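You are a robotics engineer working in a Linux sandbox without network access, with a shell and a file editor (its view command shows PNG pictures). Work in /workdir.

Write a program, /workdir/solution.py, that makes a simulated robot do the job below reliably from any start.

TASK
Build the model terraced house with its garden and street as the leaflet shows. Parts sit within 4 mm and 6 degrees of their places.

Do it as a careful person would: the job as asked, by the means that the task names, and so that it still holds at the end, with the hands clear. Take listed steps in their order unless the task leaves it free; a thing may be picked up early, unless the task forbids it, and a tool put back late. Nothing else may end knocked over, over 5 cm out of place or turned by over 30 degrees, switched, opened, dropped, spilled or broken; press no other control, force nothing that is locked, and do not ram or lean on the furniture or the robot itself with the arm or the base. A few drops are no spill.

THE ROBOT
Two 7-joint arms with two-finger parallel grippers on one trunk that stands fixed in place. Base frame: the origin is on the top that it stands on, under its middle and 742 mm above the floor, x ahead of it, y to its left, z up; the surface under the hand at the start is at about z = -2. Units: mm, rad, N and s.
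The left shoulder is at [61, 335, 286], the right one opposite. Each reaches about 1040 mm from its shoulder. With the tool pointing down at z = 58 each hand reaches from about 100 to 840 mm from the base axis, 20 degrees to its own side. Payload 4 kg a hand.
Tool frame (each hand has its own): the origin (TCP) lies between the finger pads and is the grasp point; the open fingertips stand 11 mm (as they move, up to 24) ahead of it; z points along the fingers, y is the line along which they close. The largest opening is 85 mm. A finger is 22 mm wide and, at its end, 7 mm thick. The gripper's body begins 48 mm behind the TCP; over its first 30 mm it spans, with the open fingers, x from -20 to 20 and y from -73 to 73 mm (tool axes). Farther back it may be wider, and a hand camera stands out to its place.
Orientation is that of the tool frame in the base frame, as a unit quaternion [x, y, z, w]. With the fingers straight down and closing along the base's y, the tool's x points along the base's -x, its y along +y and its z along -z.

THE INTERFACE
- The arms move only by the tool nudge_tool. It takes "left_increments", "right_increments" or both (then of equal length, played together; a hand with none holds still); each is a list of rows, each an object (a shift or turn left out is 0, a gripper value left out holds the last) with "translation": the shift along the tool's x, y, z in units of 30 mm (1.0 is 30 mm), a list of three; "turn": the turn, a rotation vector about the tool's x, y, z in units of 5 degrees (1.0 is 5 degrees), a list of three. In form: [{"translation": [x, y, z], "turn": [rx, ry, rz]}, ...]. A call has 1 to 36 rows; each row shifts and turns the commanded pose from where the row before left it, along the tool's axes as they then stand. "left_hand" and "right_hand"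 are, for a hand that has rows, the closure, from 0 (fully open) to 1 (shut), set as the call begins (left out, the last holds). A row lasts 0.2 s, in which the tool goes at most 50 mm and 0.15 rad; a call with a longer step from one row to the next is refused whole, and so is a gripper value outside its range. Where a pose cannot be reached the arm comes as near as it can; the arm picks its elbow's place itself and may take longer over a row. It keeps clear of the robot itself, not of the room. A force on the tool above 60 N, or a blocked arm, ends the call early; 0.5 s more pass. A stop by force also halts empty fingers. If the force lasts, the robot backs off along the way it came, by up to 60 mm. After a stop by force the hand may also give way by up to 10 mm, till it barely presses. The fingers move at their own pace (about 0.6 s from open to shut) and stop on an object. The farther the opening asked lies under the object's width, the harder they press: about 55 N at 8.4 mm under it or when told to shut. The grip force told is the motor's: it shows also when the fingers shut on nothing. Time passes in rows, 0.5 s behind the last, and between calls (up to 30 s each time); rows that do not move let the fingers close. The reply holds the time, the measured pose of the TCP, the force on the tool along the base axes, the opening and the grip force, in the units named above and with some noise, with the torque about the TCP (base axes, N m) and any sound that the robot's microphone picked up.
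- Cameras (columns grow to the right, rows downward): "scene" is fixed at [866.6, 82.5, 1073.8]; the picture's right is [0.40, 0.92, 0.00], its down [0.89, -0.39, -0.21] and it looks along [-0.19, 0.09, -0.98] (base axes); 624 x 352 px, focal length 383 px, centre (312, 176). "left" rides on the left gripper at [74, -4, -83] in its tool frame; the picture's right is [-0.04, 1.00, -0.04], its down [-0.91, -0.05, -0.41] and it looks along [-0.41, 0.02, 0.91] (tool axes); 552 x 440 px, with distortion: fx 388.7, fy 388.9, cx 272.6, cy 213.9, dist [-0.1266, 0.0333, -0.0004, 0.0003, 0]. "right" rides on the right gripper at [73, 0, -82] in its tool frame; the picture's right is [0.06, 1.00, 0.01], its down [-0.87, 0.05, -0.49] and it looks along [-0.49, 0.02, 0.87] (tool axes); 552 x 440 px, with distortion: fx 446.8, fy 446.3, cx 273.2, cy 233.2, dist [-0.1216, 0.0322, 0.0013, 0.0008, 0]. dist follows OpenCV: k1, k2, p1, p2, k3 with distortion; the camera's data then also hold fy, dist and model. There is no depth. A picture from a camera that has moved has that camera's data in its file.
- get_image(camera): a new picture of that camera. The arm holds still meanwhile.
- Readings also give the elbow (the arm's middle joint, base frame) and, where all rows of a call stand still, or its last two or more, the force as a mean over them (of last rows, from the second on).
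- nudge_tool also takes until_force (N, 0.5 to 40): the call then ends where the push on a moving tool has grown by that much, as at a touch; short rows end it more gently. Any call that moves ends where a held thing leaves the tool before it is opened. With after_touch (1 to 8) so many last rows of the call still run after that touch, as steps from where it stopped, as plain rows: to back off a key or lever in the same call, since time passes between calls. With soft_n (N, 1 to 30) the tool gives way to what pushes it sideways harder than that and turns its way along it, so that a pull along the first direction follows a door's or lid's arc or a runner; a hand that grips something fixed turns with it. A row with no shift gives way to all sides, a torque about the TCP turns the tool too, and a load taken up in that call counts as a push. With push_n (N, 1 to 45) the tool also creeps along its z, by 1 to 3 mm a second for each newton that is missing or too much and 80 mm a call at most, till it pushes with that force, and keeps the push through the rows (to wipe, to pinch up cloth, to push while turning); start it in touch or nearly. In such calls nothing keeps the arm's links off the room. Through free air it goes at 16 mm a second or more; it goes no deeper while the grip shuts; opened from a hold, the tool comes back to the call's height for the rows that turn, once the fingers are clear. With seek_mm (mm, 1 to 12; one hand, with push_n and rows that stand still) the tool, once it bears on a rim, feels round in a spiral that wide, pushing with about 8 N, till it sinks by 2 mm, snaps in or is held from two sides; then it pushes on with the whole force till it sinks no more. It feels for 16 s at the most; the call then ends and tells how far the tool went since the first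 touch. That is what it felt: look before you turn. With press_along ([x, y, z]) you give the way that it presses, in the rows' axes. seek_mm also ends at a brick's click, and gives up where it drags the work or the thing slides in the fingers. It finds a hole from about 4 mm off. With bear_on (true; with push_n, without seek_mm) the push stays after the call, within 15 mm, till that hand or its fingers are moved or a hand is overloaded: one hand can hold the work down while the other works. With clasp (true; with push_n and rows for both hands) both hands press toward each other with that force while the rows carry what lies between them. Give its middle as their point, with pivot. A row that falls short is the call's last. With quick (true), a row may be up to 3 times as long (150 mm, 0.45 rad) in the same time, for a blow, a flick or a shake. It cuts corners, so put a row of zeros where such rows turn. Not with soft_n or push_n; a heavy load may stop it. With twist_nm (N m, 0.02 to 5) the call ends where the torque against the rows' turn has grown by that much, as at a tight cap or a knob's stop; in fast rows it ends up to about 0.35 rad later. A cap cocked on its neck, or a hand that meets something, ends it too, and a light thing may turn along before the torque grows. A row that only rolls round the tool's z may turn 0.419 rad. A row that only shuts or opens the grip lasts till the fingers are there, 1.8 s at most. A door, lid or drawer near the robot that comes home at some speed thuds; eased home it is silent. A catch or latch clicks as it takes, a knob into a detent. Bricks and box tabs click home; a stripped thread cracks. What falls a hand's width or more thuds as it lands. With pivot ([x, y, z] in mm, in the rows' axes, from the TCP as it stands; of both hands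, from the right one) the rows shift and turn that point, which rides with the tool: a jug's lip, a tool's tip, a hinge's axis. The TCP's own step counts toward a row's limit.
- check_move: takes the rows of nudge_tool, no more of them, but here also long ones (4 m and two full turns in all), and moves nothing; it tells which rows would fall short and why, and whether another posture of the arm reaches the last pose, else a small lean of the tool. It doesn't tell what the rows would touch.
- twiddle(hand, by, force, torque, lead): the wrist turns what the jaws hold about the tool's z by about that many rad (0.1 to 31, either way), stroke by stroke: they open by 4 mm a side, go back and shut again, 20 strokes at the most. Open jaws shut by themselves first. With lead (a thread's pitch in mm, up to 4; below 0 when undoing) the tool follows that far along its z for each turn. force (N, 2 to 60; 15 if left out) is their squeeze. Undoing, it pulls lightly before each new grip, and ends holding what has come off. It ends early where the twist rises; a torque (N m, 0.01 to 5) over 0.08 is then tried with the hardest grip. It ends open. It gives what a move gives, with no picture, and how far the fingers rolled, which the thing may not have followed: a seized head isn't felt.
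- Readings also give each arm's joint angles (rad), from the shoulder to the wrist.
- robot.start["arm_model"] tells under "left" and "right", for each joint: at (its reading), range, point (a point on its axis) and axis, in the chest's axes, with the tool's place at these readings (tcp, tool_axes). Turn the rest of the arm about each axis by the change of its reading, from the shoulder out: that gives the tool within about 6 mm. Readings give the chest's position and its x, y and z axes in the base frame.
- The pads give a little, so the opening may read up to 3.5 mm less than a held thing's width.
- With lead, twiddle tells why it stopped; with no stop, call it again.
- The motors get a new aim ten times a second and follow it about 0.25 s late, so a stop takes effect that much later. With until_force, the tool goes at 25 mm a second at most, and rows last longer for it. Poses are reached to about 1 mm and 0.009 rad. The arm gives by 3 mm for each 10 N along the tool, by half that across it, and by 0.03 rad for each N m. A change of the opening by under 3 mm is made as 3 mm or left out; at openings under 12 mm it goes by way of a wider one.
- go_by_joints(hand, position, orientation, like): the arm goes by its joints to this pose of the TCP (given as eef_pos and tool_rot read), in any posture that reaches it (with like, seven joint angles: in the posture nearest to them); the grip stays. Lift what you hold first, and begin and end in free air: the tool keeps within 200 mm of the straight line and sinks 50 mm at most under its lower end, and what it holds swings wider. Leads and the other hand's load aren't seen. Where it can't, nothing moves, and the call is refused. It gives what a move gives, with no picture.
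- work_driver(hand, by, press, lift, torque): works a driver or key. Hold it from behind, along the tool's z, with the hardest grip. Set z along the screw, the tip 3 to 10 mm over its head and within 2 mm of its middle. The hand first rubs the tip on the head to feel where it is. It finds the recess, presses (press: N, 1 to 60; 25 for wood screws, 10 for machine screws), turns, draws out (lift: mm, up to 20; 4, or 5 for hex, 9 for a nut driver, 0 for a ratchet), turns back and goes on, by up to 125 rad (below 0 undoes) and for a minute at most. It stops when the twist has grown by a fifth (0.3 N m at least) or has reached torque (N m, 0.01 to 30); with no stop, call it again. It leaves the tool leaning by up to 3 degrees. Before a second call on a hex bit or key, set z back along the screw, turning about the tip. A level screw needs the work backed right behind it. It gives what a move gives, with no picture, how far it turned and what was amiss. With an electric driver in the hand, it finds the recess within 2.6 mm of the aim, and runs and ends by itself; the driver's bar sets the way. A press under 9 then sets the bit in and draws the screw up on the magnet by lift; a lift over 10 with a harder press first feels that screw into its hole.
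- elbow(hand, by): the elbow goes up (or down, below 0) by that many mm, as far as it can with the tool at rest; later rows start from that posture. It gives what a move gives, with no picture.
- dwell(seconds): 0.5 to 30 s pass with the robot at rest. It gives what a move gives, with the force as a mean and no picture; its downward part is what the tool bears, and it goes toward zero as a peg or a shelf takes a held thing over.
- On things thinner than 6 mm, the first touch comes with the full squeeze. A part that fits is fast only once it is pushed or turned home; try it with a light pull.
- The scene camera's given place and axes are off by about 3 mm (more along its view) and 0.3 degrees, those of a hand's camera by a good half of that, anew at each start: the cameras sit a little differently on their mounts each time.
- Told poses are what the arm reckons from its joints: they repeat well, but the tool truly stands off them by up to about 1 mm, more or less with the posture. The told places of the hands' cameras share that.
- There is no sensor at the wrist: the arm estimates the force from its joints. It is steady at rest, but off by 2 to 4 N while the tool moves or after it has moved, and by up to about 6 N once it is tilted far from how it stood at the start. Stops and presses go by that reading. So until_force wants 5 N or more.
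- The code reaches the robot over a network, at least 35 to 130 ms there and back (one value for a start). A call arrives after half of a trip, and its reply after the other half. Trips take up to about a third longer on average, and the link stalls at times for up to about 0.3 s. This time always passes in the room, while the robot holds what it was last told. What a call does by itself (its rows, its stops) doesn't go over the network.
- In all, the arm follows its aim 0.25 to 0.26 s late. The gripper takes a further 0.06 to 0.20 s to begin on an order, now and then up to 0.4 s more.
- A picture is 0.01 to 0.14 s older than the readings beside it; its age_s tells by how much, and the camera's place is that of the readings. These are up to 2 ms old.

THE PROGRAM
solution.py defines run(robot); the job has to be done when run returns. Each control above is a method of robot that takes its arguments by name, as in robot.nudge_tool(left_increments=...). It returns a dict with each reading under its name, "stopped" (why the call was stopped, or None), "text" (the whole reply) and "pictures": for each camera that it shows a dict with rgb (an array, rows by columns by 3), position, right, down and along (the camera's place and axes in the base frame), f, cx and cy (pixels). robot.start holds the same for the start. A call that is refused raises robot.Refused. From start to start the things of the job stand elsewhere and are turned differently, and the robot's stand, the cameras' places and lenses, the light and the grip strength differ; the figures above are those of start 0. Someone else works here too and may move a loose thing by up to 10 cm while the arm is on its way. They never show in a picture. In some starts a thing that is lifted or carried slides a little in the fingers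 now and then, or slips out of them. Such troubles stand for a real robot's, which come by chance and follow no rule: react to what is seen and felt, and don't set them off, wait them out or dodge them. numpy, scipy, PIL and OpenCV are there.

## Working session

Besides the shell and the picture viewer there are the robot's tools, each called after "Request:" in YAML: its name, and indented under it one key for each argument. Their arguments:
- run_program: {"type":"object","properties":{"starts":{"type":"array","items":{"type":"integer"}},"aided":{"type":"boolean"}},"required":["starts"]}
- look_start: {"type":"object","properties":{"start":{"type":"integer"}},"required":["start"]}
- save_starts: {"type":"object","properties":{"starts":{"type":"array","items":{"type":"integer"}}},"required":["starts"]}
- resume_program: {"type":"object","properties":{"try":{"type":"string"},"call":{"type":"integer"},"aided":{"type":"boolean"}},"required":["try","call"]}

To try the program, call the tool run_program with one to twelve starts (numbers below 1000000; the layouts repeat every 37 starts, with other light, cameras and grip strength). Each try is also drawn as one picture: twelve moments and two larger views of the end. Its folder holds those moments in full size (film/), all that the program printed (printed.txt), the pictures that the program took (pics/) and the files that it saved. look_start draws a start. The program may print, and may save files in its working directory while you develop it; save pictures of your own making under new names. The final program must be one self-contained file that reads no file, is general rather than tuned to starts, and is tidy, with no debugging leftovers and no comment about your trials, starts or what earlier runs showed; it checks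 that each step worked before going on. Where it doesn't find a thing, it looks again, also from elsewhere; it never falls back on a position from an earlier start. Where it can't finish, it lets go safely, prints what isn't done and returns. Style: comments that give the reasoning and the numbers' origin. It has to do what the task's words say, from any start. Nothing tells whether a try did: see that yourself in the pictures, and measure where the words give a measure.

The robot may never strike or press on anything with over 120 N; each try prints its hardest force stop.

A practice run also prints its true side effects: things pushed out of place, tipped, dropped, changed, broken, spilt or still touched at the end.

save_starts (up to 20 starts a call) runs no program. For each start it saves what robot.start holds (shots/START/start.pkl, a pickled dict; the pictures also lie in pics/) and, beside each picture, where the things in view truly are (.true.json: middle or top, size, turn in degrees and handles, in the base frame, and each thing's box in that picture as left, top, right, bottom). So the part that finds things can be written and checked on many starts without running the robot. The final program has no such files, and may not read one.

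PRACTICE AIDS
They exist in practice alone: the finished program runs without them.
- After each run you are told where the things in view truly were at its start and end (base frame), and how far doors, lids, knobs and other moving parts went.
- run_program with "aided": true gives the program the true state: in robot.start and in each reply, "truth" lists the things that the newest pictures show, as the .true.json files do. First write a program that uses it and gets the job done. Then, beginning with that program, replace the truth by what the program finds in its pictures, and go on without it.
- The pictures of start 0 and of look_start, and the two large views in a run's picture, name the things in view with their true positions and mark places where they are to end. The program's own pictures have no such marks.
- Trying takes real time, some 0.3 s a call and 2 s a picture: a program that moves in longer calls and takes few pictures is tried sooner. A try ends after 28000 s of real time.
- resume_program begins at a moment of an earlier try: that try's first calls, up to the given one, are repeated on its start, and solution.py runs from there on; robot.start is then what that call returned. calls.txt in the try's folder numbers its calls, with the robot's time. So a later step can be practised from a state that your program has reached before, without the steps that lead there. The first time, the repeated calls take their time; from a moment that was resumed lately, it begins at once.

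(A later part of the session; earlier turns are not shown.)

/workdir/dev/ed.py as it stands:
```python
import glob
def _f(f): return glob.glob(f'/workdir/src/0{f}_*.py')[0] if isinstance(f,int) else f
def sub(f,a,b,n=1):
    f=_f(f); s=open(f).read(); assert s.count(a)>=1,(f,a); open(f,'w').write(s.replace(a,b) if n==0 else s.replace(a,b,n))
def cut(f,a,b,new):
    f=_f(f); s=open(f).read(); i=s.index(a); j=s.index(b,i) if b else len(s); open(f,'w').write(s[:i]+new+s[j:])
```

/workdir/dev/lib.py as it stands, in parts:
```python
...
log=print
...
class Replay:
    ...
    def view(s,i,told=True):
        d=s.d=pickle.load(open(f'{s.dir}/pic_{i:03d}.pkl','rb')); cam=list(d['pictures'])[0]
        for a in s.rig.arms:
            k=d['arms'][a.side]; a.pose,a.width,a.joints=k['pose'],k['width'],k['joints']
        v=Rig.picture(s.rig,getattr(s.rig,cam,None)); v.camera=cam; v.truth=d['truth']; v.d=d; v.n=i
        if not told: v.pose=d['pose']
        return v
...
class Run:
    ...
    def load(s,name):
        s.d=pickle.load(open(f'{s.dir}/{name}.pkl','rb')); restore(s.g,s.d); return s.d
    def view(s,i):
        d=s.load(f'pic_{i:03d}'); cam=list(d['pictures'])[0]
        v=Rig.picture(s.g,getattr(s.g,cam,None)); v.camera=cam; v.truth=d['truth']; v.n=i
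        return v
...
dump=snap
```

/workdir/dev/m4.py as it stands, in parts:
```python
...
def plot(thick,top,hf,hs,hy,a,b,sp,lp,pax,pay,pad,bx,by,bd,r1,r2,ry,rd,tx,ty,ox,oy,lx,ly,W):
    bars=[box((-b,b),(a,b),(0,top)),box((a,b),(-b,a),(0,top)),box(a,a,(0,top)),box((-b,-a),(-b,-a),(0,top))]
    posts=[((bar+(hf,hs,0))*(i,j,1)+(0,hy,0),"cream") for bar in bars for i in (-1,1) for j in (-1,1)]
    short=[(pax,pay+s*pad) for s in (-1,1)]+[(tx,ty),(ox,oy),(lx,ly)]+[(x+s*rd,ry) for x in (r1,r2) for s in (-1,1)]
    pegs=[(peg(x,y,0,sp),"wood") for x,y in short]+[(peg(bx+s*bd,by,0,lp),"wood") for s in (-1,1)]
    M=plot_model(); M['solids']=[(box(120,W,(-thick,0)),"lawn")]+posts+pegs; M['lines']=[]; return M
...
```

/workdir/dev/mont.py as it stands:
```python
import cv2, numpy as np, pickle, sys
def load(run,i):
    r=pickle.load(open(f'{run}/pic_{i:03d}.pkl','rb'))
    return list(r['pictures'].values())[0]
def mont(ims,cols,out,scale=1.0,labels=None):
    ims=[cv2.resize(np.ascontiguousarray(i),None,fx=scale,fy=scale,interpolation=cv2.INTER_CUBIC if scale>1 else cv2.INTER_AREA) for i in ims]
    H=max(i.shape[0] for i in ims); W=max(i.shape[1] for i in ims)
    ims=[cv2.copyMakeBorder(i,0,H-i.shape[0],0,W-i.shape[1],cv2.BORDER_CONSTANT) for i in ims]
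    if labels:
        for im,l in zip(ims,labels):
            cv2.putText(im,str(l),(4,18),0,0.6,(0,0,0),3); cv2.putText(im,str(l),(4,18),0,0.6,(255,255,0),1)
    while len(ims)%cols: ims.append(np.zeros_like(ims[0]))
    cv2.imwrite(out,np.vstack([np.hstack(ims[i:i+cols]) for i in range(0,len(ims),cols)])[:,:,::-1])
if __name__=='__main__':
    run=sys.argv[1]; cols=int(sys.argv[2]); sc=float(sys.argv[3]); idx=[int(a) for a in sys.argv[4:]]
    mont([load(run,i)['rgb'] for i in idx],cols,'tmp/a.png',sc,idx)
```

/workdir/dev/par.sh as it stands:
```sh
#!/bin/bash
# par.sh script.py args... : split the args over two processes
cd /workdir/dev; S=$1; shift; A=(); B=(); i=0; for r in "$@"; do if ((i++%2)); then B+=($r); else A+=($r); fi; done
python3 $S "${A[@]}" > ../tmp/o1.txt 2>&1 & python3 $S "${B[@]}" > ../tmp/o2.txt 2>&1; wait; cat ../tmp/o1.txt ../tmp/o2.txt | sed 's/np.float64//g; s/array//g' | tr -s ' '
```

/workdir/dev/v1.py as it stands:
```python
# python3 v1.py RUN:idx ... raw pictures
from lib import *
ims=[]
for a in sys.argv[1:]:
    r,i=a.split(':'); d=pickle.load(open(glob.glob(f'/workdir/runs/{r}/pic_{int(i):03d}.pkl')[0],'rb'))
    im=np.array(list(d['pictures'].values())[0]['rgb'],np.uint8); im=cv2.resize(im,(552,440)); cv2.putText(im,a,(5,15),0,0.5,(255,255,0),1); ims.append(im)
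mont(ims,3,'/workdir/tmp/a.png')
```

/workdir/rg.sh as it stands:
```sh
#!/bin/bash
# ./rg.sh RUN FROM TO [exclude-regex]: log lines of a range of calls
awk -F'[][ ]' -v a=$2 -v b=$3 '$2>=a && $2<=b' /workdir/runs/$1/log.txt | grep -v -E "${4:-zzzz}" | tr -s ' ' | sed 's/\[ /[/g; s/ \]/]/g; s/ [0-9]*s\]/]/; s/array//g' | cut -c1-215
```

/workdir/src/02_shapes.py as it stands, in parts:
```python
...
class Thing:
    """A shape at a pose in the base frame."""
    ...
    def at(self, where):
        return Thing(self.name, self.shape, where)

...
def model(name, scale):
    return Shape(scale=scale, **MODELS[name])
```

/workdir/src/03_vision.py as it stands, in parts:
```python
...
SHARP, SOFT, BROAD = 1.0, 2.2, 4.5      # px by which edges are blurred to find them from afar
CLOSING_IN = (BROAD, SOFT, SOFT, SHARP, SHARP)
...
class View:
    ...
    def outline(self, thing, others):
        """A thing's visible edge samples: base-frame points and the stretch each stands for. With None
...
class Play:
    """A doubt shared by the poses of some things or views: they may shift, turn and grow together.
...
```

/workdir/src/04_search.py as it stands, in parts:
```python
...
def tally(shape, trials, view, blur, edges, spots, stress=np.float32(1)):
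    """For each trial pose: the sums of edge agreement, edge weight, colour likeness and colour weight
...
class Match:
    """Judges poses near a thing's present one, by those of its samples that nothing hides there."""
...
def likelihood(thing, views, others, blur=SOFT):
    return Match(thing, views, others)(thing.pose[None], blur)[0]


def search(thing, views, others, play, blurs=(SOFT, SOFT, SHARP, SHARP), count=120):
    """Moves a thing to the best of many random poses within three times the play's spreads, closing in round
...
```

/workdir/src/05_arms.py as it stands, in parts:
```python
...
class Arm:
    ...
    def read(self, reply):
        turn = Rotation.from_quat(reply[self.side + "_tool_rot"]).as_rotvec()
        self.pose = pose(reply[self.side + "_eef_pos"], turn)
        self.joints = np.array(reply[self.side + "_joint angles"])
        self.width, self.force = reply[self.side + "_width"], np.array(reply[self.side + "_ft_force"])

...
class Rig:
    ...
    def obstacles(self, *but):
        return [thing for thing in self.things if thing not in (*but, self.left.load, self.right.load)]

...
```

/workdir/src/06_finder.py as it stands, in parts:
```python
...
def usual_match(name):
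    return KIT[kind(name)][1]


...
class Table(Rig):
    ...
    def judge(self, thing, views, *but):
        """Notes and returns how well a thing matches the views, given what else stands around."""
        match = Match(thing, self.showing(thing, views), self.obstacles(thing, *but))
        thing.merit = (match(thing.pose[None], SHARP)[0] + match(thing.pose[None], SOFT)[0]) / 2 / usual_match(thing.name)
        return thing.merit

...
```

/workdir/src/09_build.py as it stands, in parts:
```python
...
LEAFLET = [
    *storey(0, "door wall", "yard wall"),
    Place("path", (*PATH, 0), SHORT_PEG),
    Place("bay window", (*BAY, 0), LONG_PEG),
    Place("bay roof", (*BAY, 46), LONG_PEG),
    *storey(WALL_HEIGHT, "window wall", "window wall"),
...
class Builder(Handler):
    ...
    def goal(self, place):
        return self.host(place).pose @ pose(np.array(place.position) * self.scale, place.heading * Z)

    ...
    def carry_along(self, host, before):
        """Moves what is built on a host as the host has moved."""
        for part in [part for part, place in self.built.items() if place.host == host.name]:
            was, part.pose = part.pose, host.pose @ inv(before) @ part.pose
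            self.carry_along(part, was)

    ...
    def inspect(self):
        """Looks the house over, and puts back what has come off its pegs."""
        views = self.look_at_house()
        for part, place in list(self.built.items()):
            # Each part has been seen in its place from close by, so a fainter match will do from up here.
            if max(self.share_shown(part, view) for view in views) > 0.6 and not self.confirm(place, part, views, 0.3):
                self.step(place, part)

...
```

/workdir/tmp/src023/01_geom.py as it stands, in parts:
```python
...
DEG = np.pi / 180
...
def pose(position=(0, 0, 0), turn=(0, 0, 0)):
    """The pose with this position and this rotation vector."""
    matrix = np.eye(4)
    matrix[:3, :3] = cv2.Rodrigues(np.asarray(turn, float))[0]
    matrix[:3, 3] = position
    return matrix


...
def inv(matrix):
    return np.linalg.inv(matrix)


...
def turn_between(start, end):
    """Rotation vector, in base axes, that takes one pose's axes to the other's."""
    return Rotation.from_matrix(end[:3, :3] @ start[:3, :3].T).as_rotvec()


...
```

View /workdir/tmp/a.png

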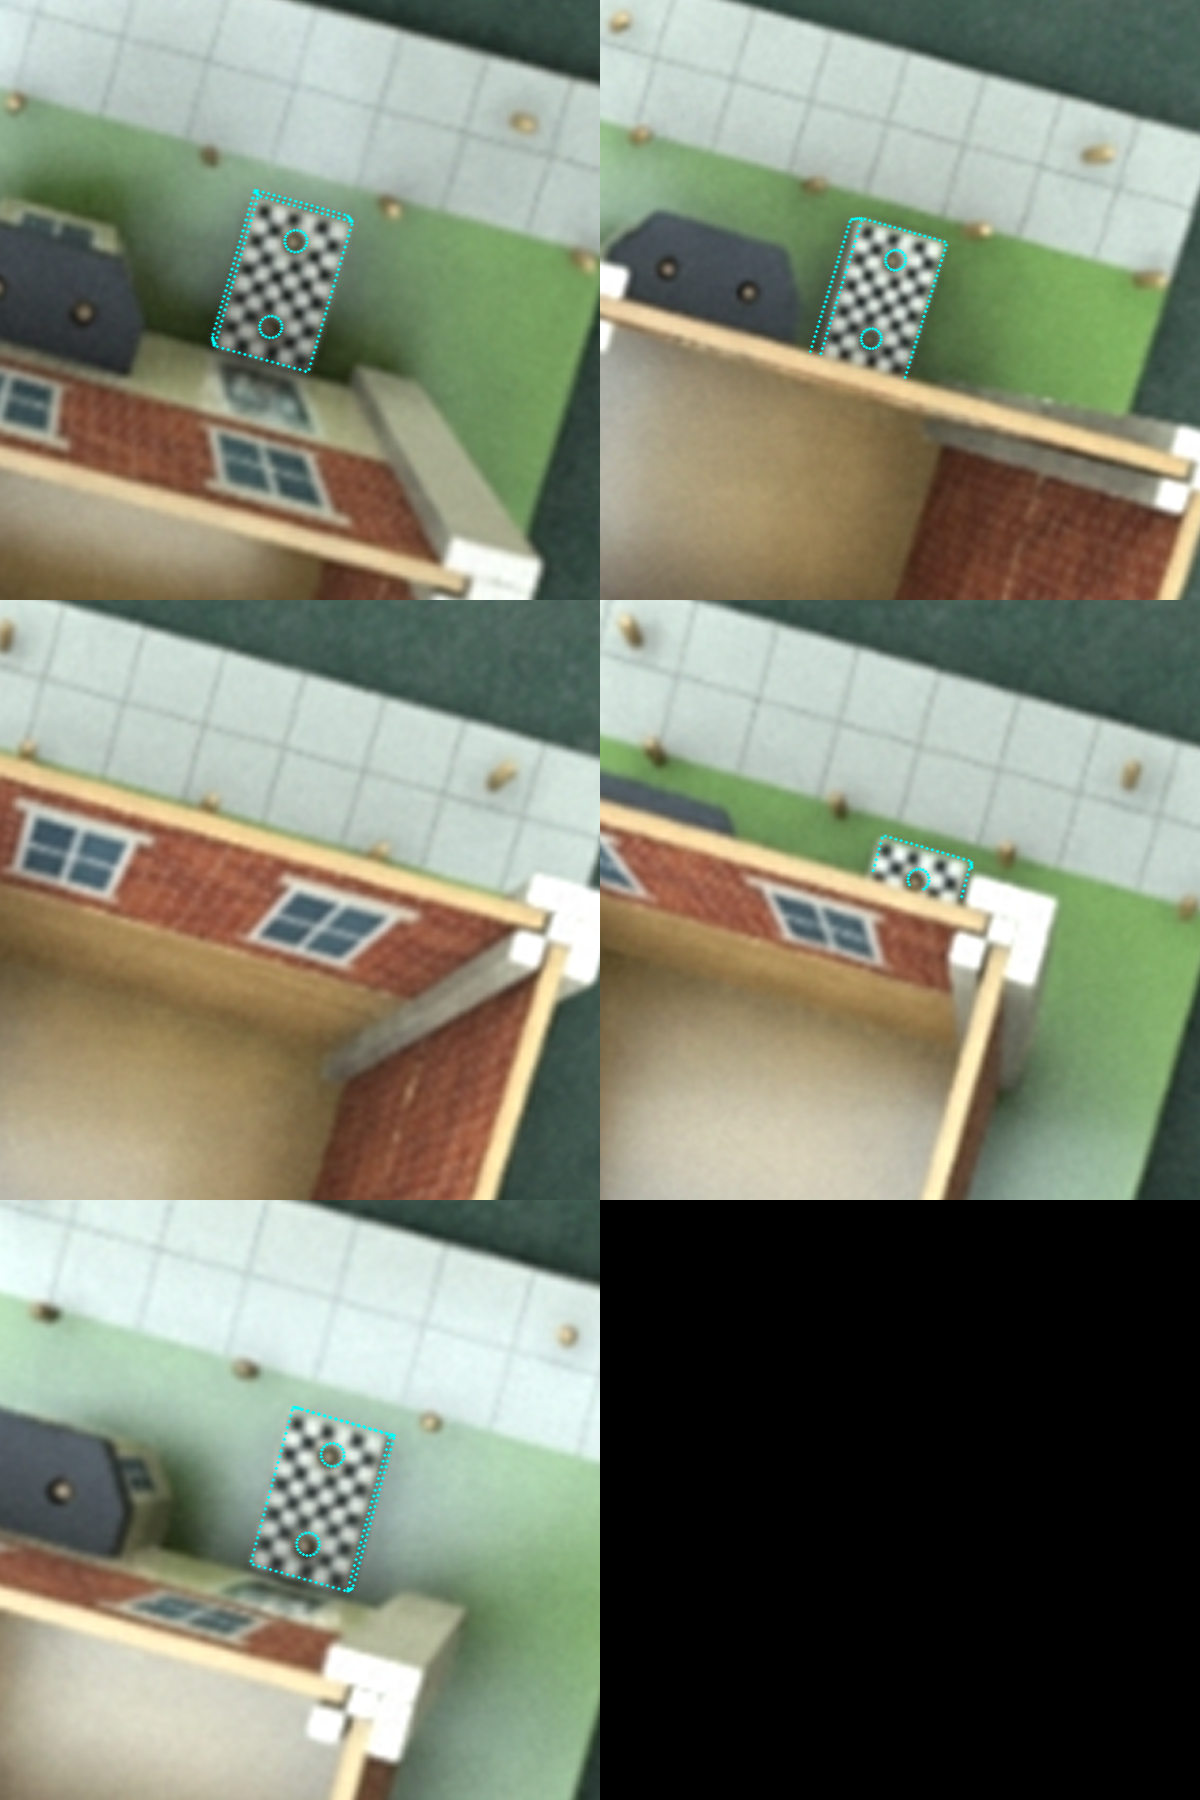

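```bash
cd /workdir/dev; cat > c1.py <<'E'
# c1.py RUN... : present/absent merits of every place in the 'house' views
import lib,re
from lib import *
lib.log=lambda *a:None
for run in sys.argv[1:]:
    r=Run(run); g=r.g; L=open(r.dir+'/log.txt').read(); H=re.findall(r'house (\d+) ',L); out=[]
    for i in map(int,dict.fromkeys(H[::3]+H[-1:])):
        V=[r.view(k) for k in range(i,i+5)]; plot=g.plot; before=plot.pose
        search(plot,V,g.things,Play([],plot.pose,(2,2,0.4),(0,0,0.5)),CLOSING_IN); g.carry_along(plot,before)
        for k,place in enumerate(LEAFLET):
            there=[p for p,q in g.built.items() if q==place]
            if place.host=='roof' and not any(q.name=='roof' for q in g.built.values()): continue
            if not there and k<12 and k not in (4,5) and k!=len(g.built): continue
            t=Thing(place.name,model(place.name,g.scale),g.goal(place))
            search(t,V,g.obstacles(*there),Play([],pose(t.middle),0.8,0.3),(SOFT,SOFT,SHARP),60); m=g.judge(t,V,*there)
            M=Match(t,V,g.obstacles(*there)); S=sum((tally(t.shape,t.pose[None],v,SOFT,*s) for v,*s in M.samples),np.zeros((4,1)))[:,0]+1e-9
            sh=max(len(v.outline(t,g.obstacles(*there))[0])/max(len(v.outline(t,None)[0]),1) for v in V)
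            out.append((run,i,k,bool(there),m,S[0]/S[1],S[2]/S[3],sh))
    pickle.dump(out,open(f'../tmp/c1_{run}.pkl','wb'))
E
cat > c2.py <<'E'
import glob,pickle,numpy as np
R=sum((pickle.load(open(f,'rb')) for f in glob.glob('/workdir/tmp/c1_*.pkl')),[])
for k in range(20):
    P=sorted([r for r in R if r[2]==k and r[3] and r[7]>0.3],key=lambda r:r[4]); A=sorted([r for r in R if r[2]==k and not r[3]],key=lambda r:-r[4])
    print(k,'present',len(P),[f'{r[4]:.2f}(e{r[5]:.2f} c{r[6]:.2f} s{r[7]:.1f})' for r in P[:2]],'med %.2f'%np.median([r[4] for r in P] or [0]),'| absent',len(A),[f'{r[4]:.2f}' for r in A[:3]])
E
rm -f ../tmp/c1_*; time ./par.sh c1.py $(cd ../runs; ls -d 025_* 026_*); python3 c2.py | tr -d "'"
```

```text
0 present 30 [0.62(e0.57 c0.83 s0.3), 0.65(e0.58 c0.82 s0.3)] med 0.96 | absent 3 [0.11, 0.10, 0.07]
1 present 23 [0.55(e0.62 c0.65 s0.3), 0.75(e0.72 c0.77 s0.3)] med 1.10 | absent 7 [1.14, 0.13, 0.12]
2 present 23 [0.73(e0.88 c0.95 s0.3), 0.77(e0.64 c0.99 s0.5)] med 0.95 | absent 0 []
3 present 20 [0.29(e0.89 c0.26 s0.4), 0.33(e0.76 c0.40 s0.5)] med 1.02 | absent 3 [0.33, 0.30, 0.27]
4 present 27 [0.34(e0.21 c0.87 s1.0), 0.39(e0.21 c0.96 s1.0)] med 0.61 | absent 16 [0.32, 0.28, 0.05]
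5 present 12 [0.39(e0.64 c0.81 s0.3), 0.41(e0.69 c1.00 s0.3)] med 0.47 | absent 14 [0.09, 0.08, 0.07]
6 present 29 [0.70(e0.63 c0.83 s1.0), 0.74(e0.71 c0.72 s1.0)] med 0.91 | absent 0 []
7 present 17 [0.83(e0.58 c0.96 s0.7), 0.86(e0.58 c0.96 s0.7)] med 0.92 | absent 2 [0.41, 0.39]
8 present 9 [0.88(e0.63 c0.96 s0.7), 0.90(e0.61 c0.98 s0.7)] med 0.95 | absent 8 [0.33, 0.32, 0.24]
9 present 7 [0.95(e0.74 c0.92 s0.7), 0.95(e0.73 c0.94 s0.8)] med 0.97 | absent 2 [0.22, 0.21]
10 present 7 [0.88(e0.71 c0.92 s0.8), 0.89(e0.69 c0.94 s0.8)] med 0.91 | absent 0 []
11 present 10 [0.94(e0.66 c0.96 s0.7), 0.98(e0.70 c0.96 s0.7)] med 1.03 | absent 5 [0.07, 0.06, 0.05]
12 present 10 [0.87(e0.75 c0.99 s0.8), 0.88(e0.79 c0.90 s0.7)] med 0.91 | absent 0 []
13 present 10 [0.88(e0.72 c0.95 s1.0), 0.94(e0.74 c0.91 s1.0)] med 1.02 | absent 0 []
14 present 10 [0.94(e0.75 c0.89 s1.0), 1.05(e0.76 c0.96 s1.0)] med 1.08 | absent 0 []
15 present 9 [0.80(e0.69 c0.74 s1.0), 0.86(e0.66 c0.84 s1.0)] med 0.91 | absent 34 [0.03, 0.00, 0.00]
16 present 9 [0.78(e0.67 c0.73 s1.0), 0.80(e0.70 c0.72 s1.0)] med 0.88 | absent 34 [0.00, 0.00, 0.00]
17 present 9 [1.11(e0.70 c0.96 s1.0), 1.15(e0.74 c0.94 s1.0)] med 1.18 | absent 34 [0.03, 0.02, 0.02]
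18 present 9 [0.92(e0.78 c0.83 s1.0), 0.96(e0.84 c0.83 s1.0)] med 1.07 | absent 34 [0.02, 0.00, 0.00]
19 present 9 [1.20(e0.64 c0.86 s1.0), 1.25(e0.61 c0.86 s1.0)] med 1.31 | absent 34 [0.01, 0.01, 0.01]
real	0m47.373s
user	1m24.974s
sys	0m1.100s
```

```bash
cd /workdir/dev; python3 - <<'E'
from ed import *
sub(9,'''            # Each part has been seen in its place from close by, so a fainter match will do from up here.
''','''            # Each part has been seen in its place from close by. Now it need only beat bare pegs, which match by 0.1.
''')
sub(9,'views, 0.3):','views, 0.17):')
E
cd ..; ./rg.sh 026_start56 560 721 "walls|measure|off|watch" | sed 's/np.float64//g' | tail -22;  ./rg.sh 026_start49 440 1131 "walls|measure|off|watch|house" | sed 's/np.float64//g' | tail -62
```

```text
[590] review plain wall 0.99 1.2 [-0.04 -0.07 0.75] 122
[590] shift window wall [475.14 -77.85 4.91] [0. 0. 1.] right
[595] hover 123 1.19 [-0.97 -0.51 0.] [-0. 0. 0.04]
[598] shut 3.7 3.8 [-0.08 -0.39 -0.45]
[603] lower 19.7 left 0.2 [-0.5 -1.8 1.4] [-0.5 -0.4]
[612] review plain wall 0.99 1.22 [0.13 0.1 1.27] 124
[612] handover right 3.75 1.59 [-26. 12.13 33.31] [15.19 0. 68.39] [0.17 -0.69 -0.7]
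[617] hover 125 1.13 [-0.79 -0.42 0.] [0. 0. 0.12]
[620] ground -0.87
[622] shut 61.7 62.1 [-0. -0.4 0.87]
[631] hover 126 0.95 [1.83 -2.05 2.7] [1. -0.26 -1.22]
[634] shut 4.0 3.8 [-0.77 -0.52 -0.81]
[653] lower 66.6 left 0.7 [1. 0.5 1.3] [0.3 -0.4]
[657] in place plain wall 131 1.11 [0.89 -0.55 -0.34]
[662] == plain wall
[666] review plain wall 1.0 0.97 [0.28 -0.39 0.75] 133
[666] MISHAP no hand can bring the plain wall to its place
[690] house 134 0.52 [1.81 0.13 0.44]
[716] find plain wall (([413.58, -286.21, 4.96]), ([0.02, 0.99, -0.15]), 1.09)
[716] == plain wall
[720] review plain wall 1.0 1.03 [-0.33 0.08 1.24] 145
[720] MISHAP no hand can bring the plain wall to its place
[443] hover 89 1.16 [-0.24 -0.28 0.] [-0. 0. 0.18]
[446] shut 47.2 47.2 [0.84 -0.36 0.47]
[464] lower 57.9 left 0.3 [0.7 1.3 2.5] [0.2 0.3]
[468] in place bay window 94 0.74 [-0.53 0.42 -0.21]
[473] == bay roof
[477] review bay roof 1.0 1.19 [0.16 0.02 0.13] 96
[477] plan left [626.43 329.58 5.33] w 51 tip [0. -6.43 3.01] cost 0.07 1.52 z [-0.03 -0.17 -0.98]
[482] hover 97 0.86 [-1.39 -1.47 0.] [-0. -0. 0.15]
[485] ground -0.8
[487] shut 51.2 51.1 [-0.08 0.38 0.11]
[501] lower 13.1 left -0.0 [0.2 -0.8 2.7] [0.2 -0.3]
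[505] in place bay roof 102 1.16 [-0.65 -0.52 -0.18]
[510] == plain wall
[514] review plain wall 0.94 0.98 [0.52 -0.03 -0.77] 104
[514] handover right 6.53 0.97 [45.14 6.93 34.46] [-3.26 0. 69.17] [-0.09 -0.7 -0.7]
[519] hover 105 1.3 [-1.55 1.83 0.] [-0. 0. -0.16]
[524] shut 60.8 61.4 [0.15 -0.1 -1.6]
[532] hover 106 0.39 NUDGED [-4.27 -2.25 1.97] [-4.15 1.84 -1.49]
[532] MISHAP the plain wall is not where it was
[537] MISHAP the plain wall has slipped out
[588] find plain wall (([592.9 , -322.79, 32.42]), ([0.18, 0.61, 0.77]), 0.65)
[588] == plain wall
[592] review pot 0.92 0.31 [0.72 0.82 -0.14] 118
[592] review plain wall 0.94 0.36 [1.93 -0.51 0.42] 118
[614] find plain wall (([596.93, -321.1 , 33.77]), ([0.03, 0.19, 0.98]), 0.45)
[614] find pot (([657.51, -259.03, 8.51]), ([0., 0., 1.]), 1.05)
[637] find plain wall (([592.23, -333.52, 31.65]), ([-0.13, 0.36, 0.92]), 0.43)
[715] find plain wall (([701.45, -89.93, 22.31]), ([-0.06, -0.05, 1.]), 0.53)
[719] review plain wall 1.0 0.07 [0.38 1.95 -0.22] 147
[741] find plain wall (([597.96, -319.28, 17.11]), ([-0. , 1. , 0.01]), 0.8)
[741] find plain wall (([596.12, -293.9 , 31.22]), ([0.07, 0.77, 0.63]), 0.46)
[763] find plain wall (([604.74, -299.54, 10.48]), ([0.01, 1. , 0.]), 0.64)
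[767] review plain wall 1.0 0.77 [-0.12 -0.19 0.2] 158
[767] handover right 3.57 1.35 [-26.56 -10.48 33.79] [-10.42 0. 70.83] [-0.26 -0.68 -0.68]
[772] hover 159 0.63 [0.01 -1.92 0.] [0. -0. -0.73]
[775] shut 54.1 63.6 [1.48 -1. 2.02]
[777] MISHAP the fingers did not get a proper hold of the plain wall
[806] review plain wall 1.0 0.07 [-0.98 0.52 0.03] 165
[828] find plain wall (([601.37, -311.7 , 15.83]), ([0., 1., -0.]), 0.8)
[828] find plain wall (([598.1 , -285.14, 25.05]), ([0.07, 0.86, 0.51]), 0.46)
[851] find plain wall (([596.48, -283.31, 30.08]), ([0.06, 0.77, 0.63]), 0.45)
[929] find plain wall (([311.73, 565.07, 18.11]), ([-0.01, 0.29, 0.96]), 0.48)
[929] == plain wall
[933] review plain wall 1.0 0.84 [0.12 0.18 1.52] 194
[933] handover right 3.12 1.21 [-29.22 14.02 31.94] [7.97 0. 68.27] [0. -0.71 -0.71]
[938] hover 195 0.96 [-0.46 -0.09 0.] [0. 0. 0.03]
[941] shut 64.0 63.9 [0.55 0.15 0.42]
[949] hover 196 0.28 NUDGED [3.7 0.45 0.9] [5.24 0.82 2.94]
[949] MISHAP the plain wall is not where it was
[980] lower 19.3 left 2.2 [-1. 0.1 0.2] [0.4 0.4]
[1011] find plain wall (([601.66, -310.72, 16.56]), ([0. , 1. , 0.01]), 0.86)
[1011] find plain wall (([623.18, -295.93, 7.19]), ([0.03, 0.98, -0.19]), 0.53)
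[1033] find plain wall (([596.69, -283.06, 31.17]), ([0.05, 0.75, 0.66]), 0.4)
[1111] find plain wall (([310.54, 563.31, 22.79]), ([-0.06, 0.33, 0.94]), 0.53)
[1111] == plain wall
[1115] review plain wall 1.0 0.91 [0.27 0.42 0.57] 231
[1115] handover right 3.31 1.29 [31.28 -11.53 31.94] [6.72 0. 70.04] [0.17 -0.7 -0.7]
[1120] hover 232 0.75 [-0.22 0.35 0.] [-0. -0. 0.04]
[1123] shut 64.0 63.9 [0.46 0.7 -0.05]
[1131] hover 233 0.19 NUDGED [-2.98 -3.52 2.73] [4.64 -0.58 1.12]
[1131] MISHAP the plain wall is not where it was
[1131] GAVE UP plain wall dev limit
```

```bash
cd /workdir/dev && python3 v1.py 026_start56:133 026_start49:104 026_start49:106 026_start49:118 026_start49:194 026_start49:196; grep -n "window wall" ../runs/026_start56/log.txt | tail -5 | cut -c1-150
```

```text
143:[566 838s]  shift window wall [574.41 282.35   4.91] [0. 0. 1.] left
148:[590 900s]  shift window wall [475.14 -77.85   4.91] [0. 0. 1.] right
```

View /workdir/tmp/a.png

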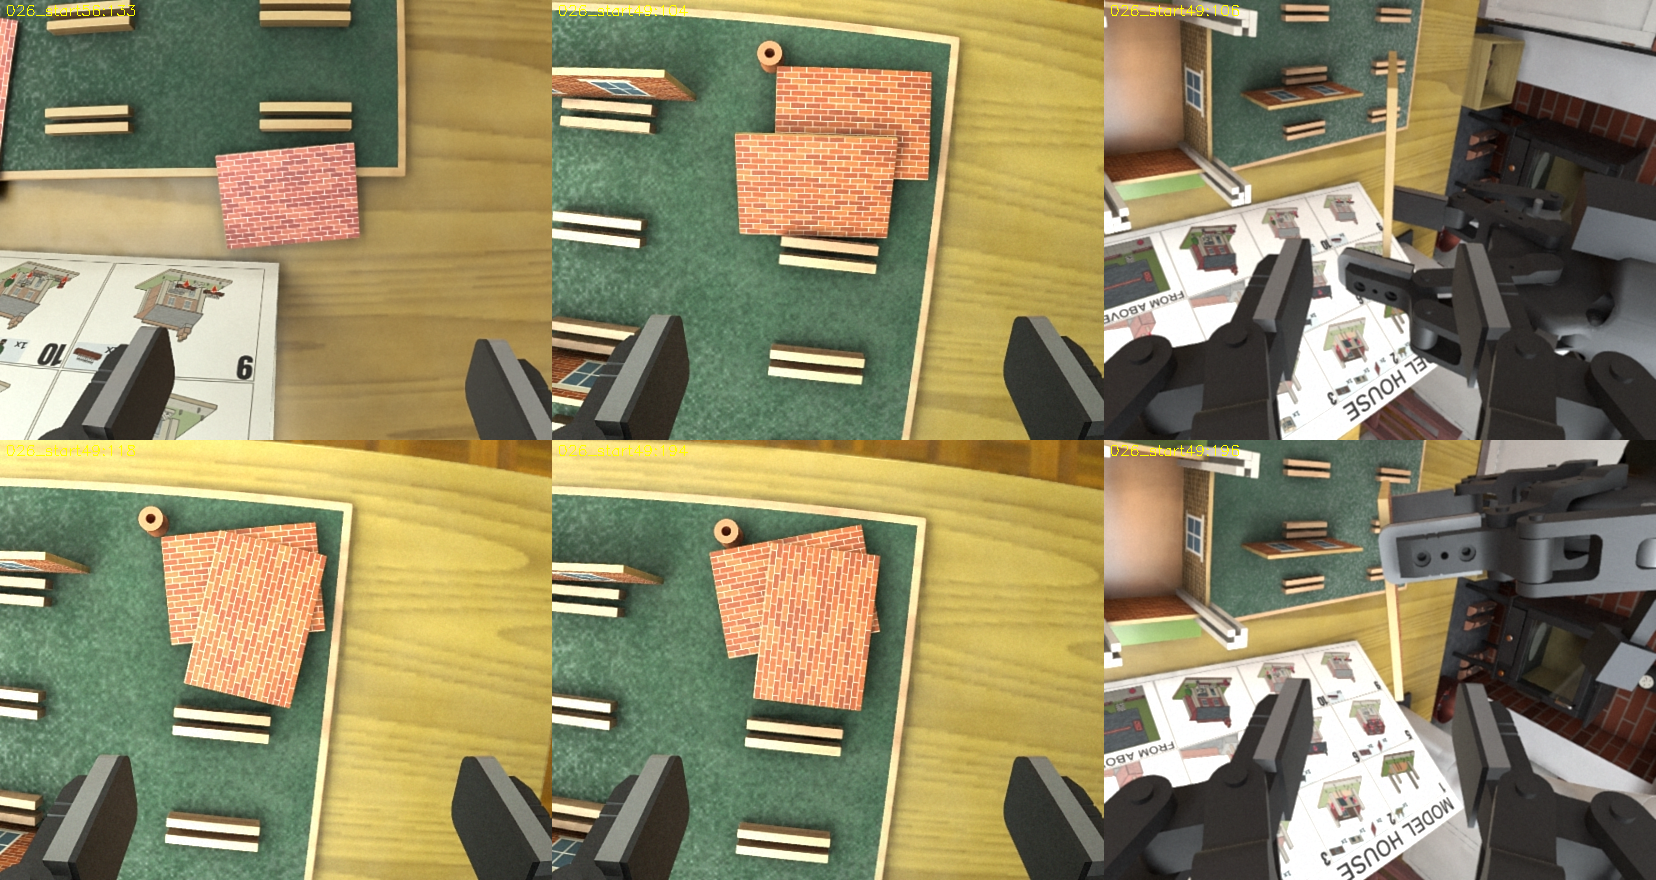

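```bash
cd /workdir/dev; cat p5.py; python3 p5.py 026_start56:716 | tail -12 | cut -c1-200; sed -n '/^def leaflet_model/,/^$/p' ../src/02_shapes.py; cat > ../tmp/q7.py <<'E'
import sys; sys.path.insert(0,'/workdir/dev')
import lib,re
from lib import *
ims=[]
for run in sys.argv[1:]:
  r=Run(run); g=r.g; L=open(r.dir+'/log.txt').read()
  for i in map(int,re.findall(r'hover (\d+)',L)):
    d=r.load(f'pic_{i:03d}'); giver=[a for a in g.arms if a.load]
    if not giver: continue
    giver=giver[0]; v=r.view(i); part=giver.load; exp=giver.pose@giver.hold; s=part.at(exp)
    axes=pose(s.middle-giver.pose[:3,3])@giver.pose
    for k in (1,1,0.3): m=search(s,[v],g.obstacles(),Play([],axes,np.array((2,2,3))*k,np.array((7,2,1))*k),CLOSING_IN,1500)
    t=inv(giver.hold); print(run[-2:],i,part.name[:5],'skew',round(np.arcsin(giver.hold[2,2]*np.sign(giver.hold[1,2]))/DEG),'aside',round(t[0,3]),'turn',(turn_between(exp,s.pose)@giver.pose[:3,:3]/DEG).round(),'shift',((s.middle-part.at(exp).middle)@giver.pose[:3,:3]).round(),'m',round(likelihood(s,[v],g.obstacles())/usual_match(part.name),2),flush=True)
E
./par.sh ../tmp/q7.py $(cd ../runs; ls -d 026_* 025_start13 025_start14)
```

```text
import lib
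from lib import *
for a in sys.argv[1:]:
    run,c,i=(a+":0").split(":")[:3]; r=Run(run); r.load('step_'+c); g=r.g; place=[p for p in LEAFLET if p not in g.built.values()][0]
    part=[p for p in g.loose() if p.name==place.name][int(i)]; A=g.access(part,part.pose,30); pl=best_grip(g.arms,A)
    print(a,part.middle,part.pose[2,:3],'gap',round(part.gap(g.obstacles(part),5),1),'grips',len(A.grips),'rough',[int(np.isfinite(A.rough(m)).sum()) for m in g.arms],'pick',pl and round(pl.cost,2),'stages',len(list(g.stages(part,np.eye(4)))),len(list(g.stages(part,pose(-part.pose[:3,3])@part.pose))))
    why=Counter()
    for k,w in zip(*np.nonzero(np.isfinite(np.minimum(*[A.rough(m) for m in g.arms])))):
        shut=Thing('hand',hand_shape(round(A.widths[k]+1)),A.tools[k,w])
        b=tuple(sorted({o.name for o in A.others if shut.gap([o],1)<0.7}))+(('self',) if shut.gap([part],0)<-0.3 else ())
        why[b or ('ok' if np.isfinite(A.crowding(k,w)[0]) else 'way in')]+=1
    print('   ',why.most_common(8))
026_start56:716 [ 413.58 -286.21    5.12] [ 0.02  0.99 -0.15] gap 0.0 grips 10070 rough [2174, 4628] pick None stages 6 5
    [(('mat', 'table'), 2330), (('leaflet', 'mat', 'table'), 1730), (('mat',), 246), (('leaflet', 'table'), 222), (('leaflet', 'mat'), 36), (('table',), 34), (('leaflet',), 20), (('leaflet', 'mat', 't
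def leaflet_model():
    """An A3 board on a stand, leaning back at 60 degrees; the origin is its lower edge's middle."""
    board = apply(pose(turn=60 * DEG * X), box(210, (0, 297), (-2, 0)))
    return dict(solids=[(board, "paper"), (np.vstack([board + 4 * Y, box(210, (150, 200), 0)]), None)], pitch=6.0)

13 104 yard skew -15 aside 50 turn [-2. 0. -0.] shift [-11. -1. 2.] m 1.12
13 118 yard skew 0 aside 54 turn [-0. -0. -2.] shift [-0. -3. 1.] m 0.92
13 181 windo skew 0 aside 38 turn [0. 0. 0.] shift [-0. -1. -1.] m 0.84
49 73 yard skew 15 aside 36 turn [1. 0. 0.] shift [-3. 0. -2.] m 0.83
49 106 plain skew -20 aside 45 turn [1. 0. 1.] shift [ 6. 1. -2.] m 0.73
49 196 plain skew 0 aside -29 turn [-1. 6. 0.] shift [-2. 1. -2.] m 1.01
49 233 plain skew 0 aside 31 turn [ 0. 11. -2.] shift [ 8. 3. -2.] m 0.8
51 98 yard skew 5 aside -51 turn [ 0. 1. -3.] shift [-3. -5. -1.] m 1.11
51 160 plain skew 10 aside 45 turn [ 0. 0. -2.] shift [ 3. -7. -2.] m 0.98
51 183 windo skew 0 aside 35 turn [-0. -0. 0.] shift [-0. -1. -1.] m 0.87
53 73 yard skew -5 aside -35 turn [-0. -0. -1.] shift [-1. -0. 1.] m 0.93
53 187 windo skew 0 aside 51 turn [4. 0. 0.] shift [ 1. -3. -2.] m 0.86
55 73 yard skew 0 aside 67 turn [ 0. -1. -0.] shift [-1. -3. -3.] m 1.02
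55 116 plain skew 10 aside 26 turn [-3. -0. -1.] shift [-1. 0. 1.] m 0.96
55 148 windo skew 0 aside -36 turn [0. 0. 1.] shift [ 0. -9. -2.] m 0.97
50 111 yard skew -10 aside -50 turn [-1. 1. 1.] shift [-2. -2. 0.] m 1.12
50 152 plain skew 10 aside 37 turn [ 0. -1. -1.] shift [ 5. -6. -2.] m 0.73
50 188 windo skew -5 aside 50 turn [-0. -0. 2.] shift [ 0. -4. 0.] m 0.91
52 130 plain skew 5 aside 37 turn [ 5. -1. 4.] shift [ 1. -3. -4.] m 0.49
52 160 windo skew -10 aside 51 turn [-0. 0. 0.] shift [-1. 0. -1.] m 0.82
54 65 door skew 0 aside 68 turn [-3. 0. 1.] shift [ 1. -2. -2.] m 0.83
54 143 plain skew 0 aside 35 turn [3. 1. 2.] shift [ 1. 1. -3.] m 0.99
56 126 plain skew -10 aside -26 turn [-0. -0. 2.] shift [-4. 4. -5.] m 1.02
```

```bash
cd /workdir && ls && wc -l src/*.py && cat mk.sh
```

```text
__pycache__
dev
lg.sh
mk.sh
pics
rg.sh
rs.sh
runs
shots
sm.py
solution.py
src
st.py
start0
tmp
    84 src/01_geom.py
   367 src/02_shapes.py
   219 src/03_vision.py
   179 src/04_search.py
   344 src/05_arms.py
   323 src/06_finder.py
   185 src/07_grips.py
   217 src/08_handling.py
   325 src/09_build.py
  2243 total
#!/bin/bash
# dev build: ./mk.sh [extra dev files]; final build: ./mk.sh final
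cd /workdir
if [ "$1" = final ]; then cat src/*.py | grep -v -E '^\s*log\(|# DEV$' > solution.py; else cat src/*.py "$@" dev/trace.py > solution.py; fi
python3 -m py_compile solution.py && wc -l solution.py
```

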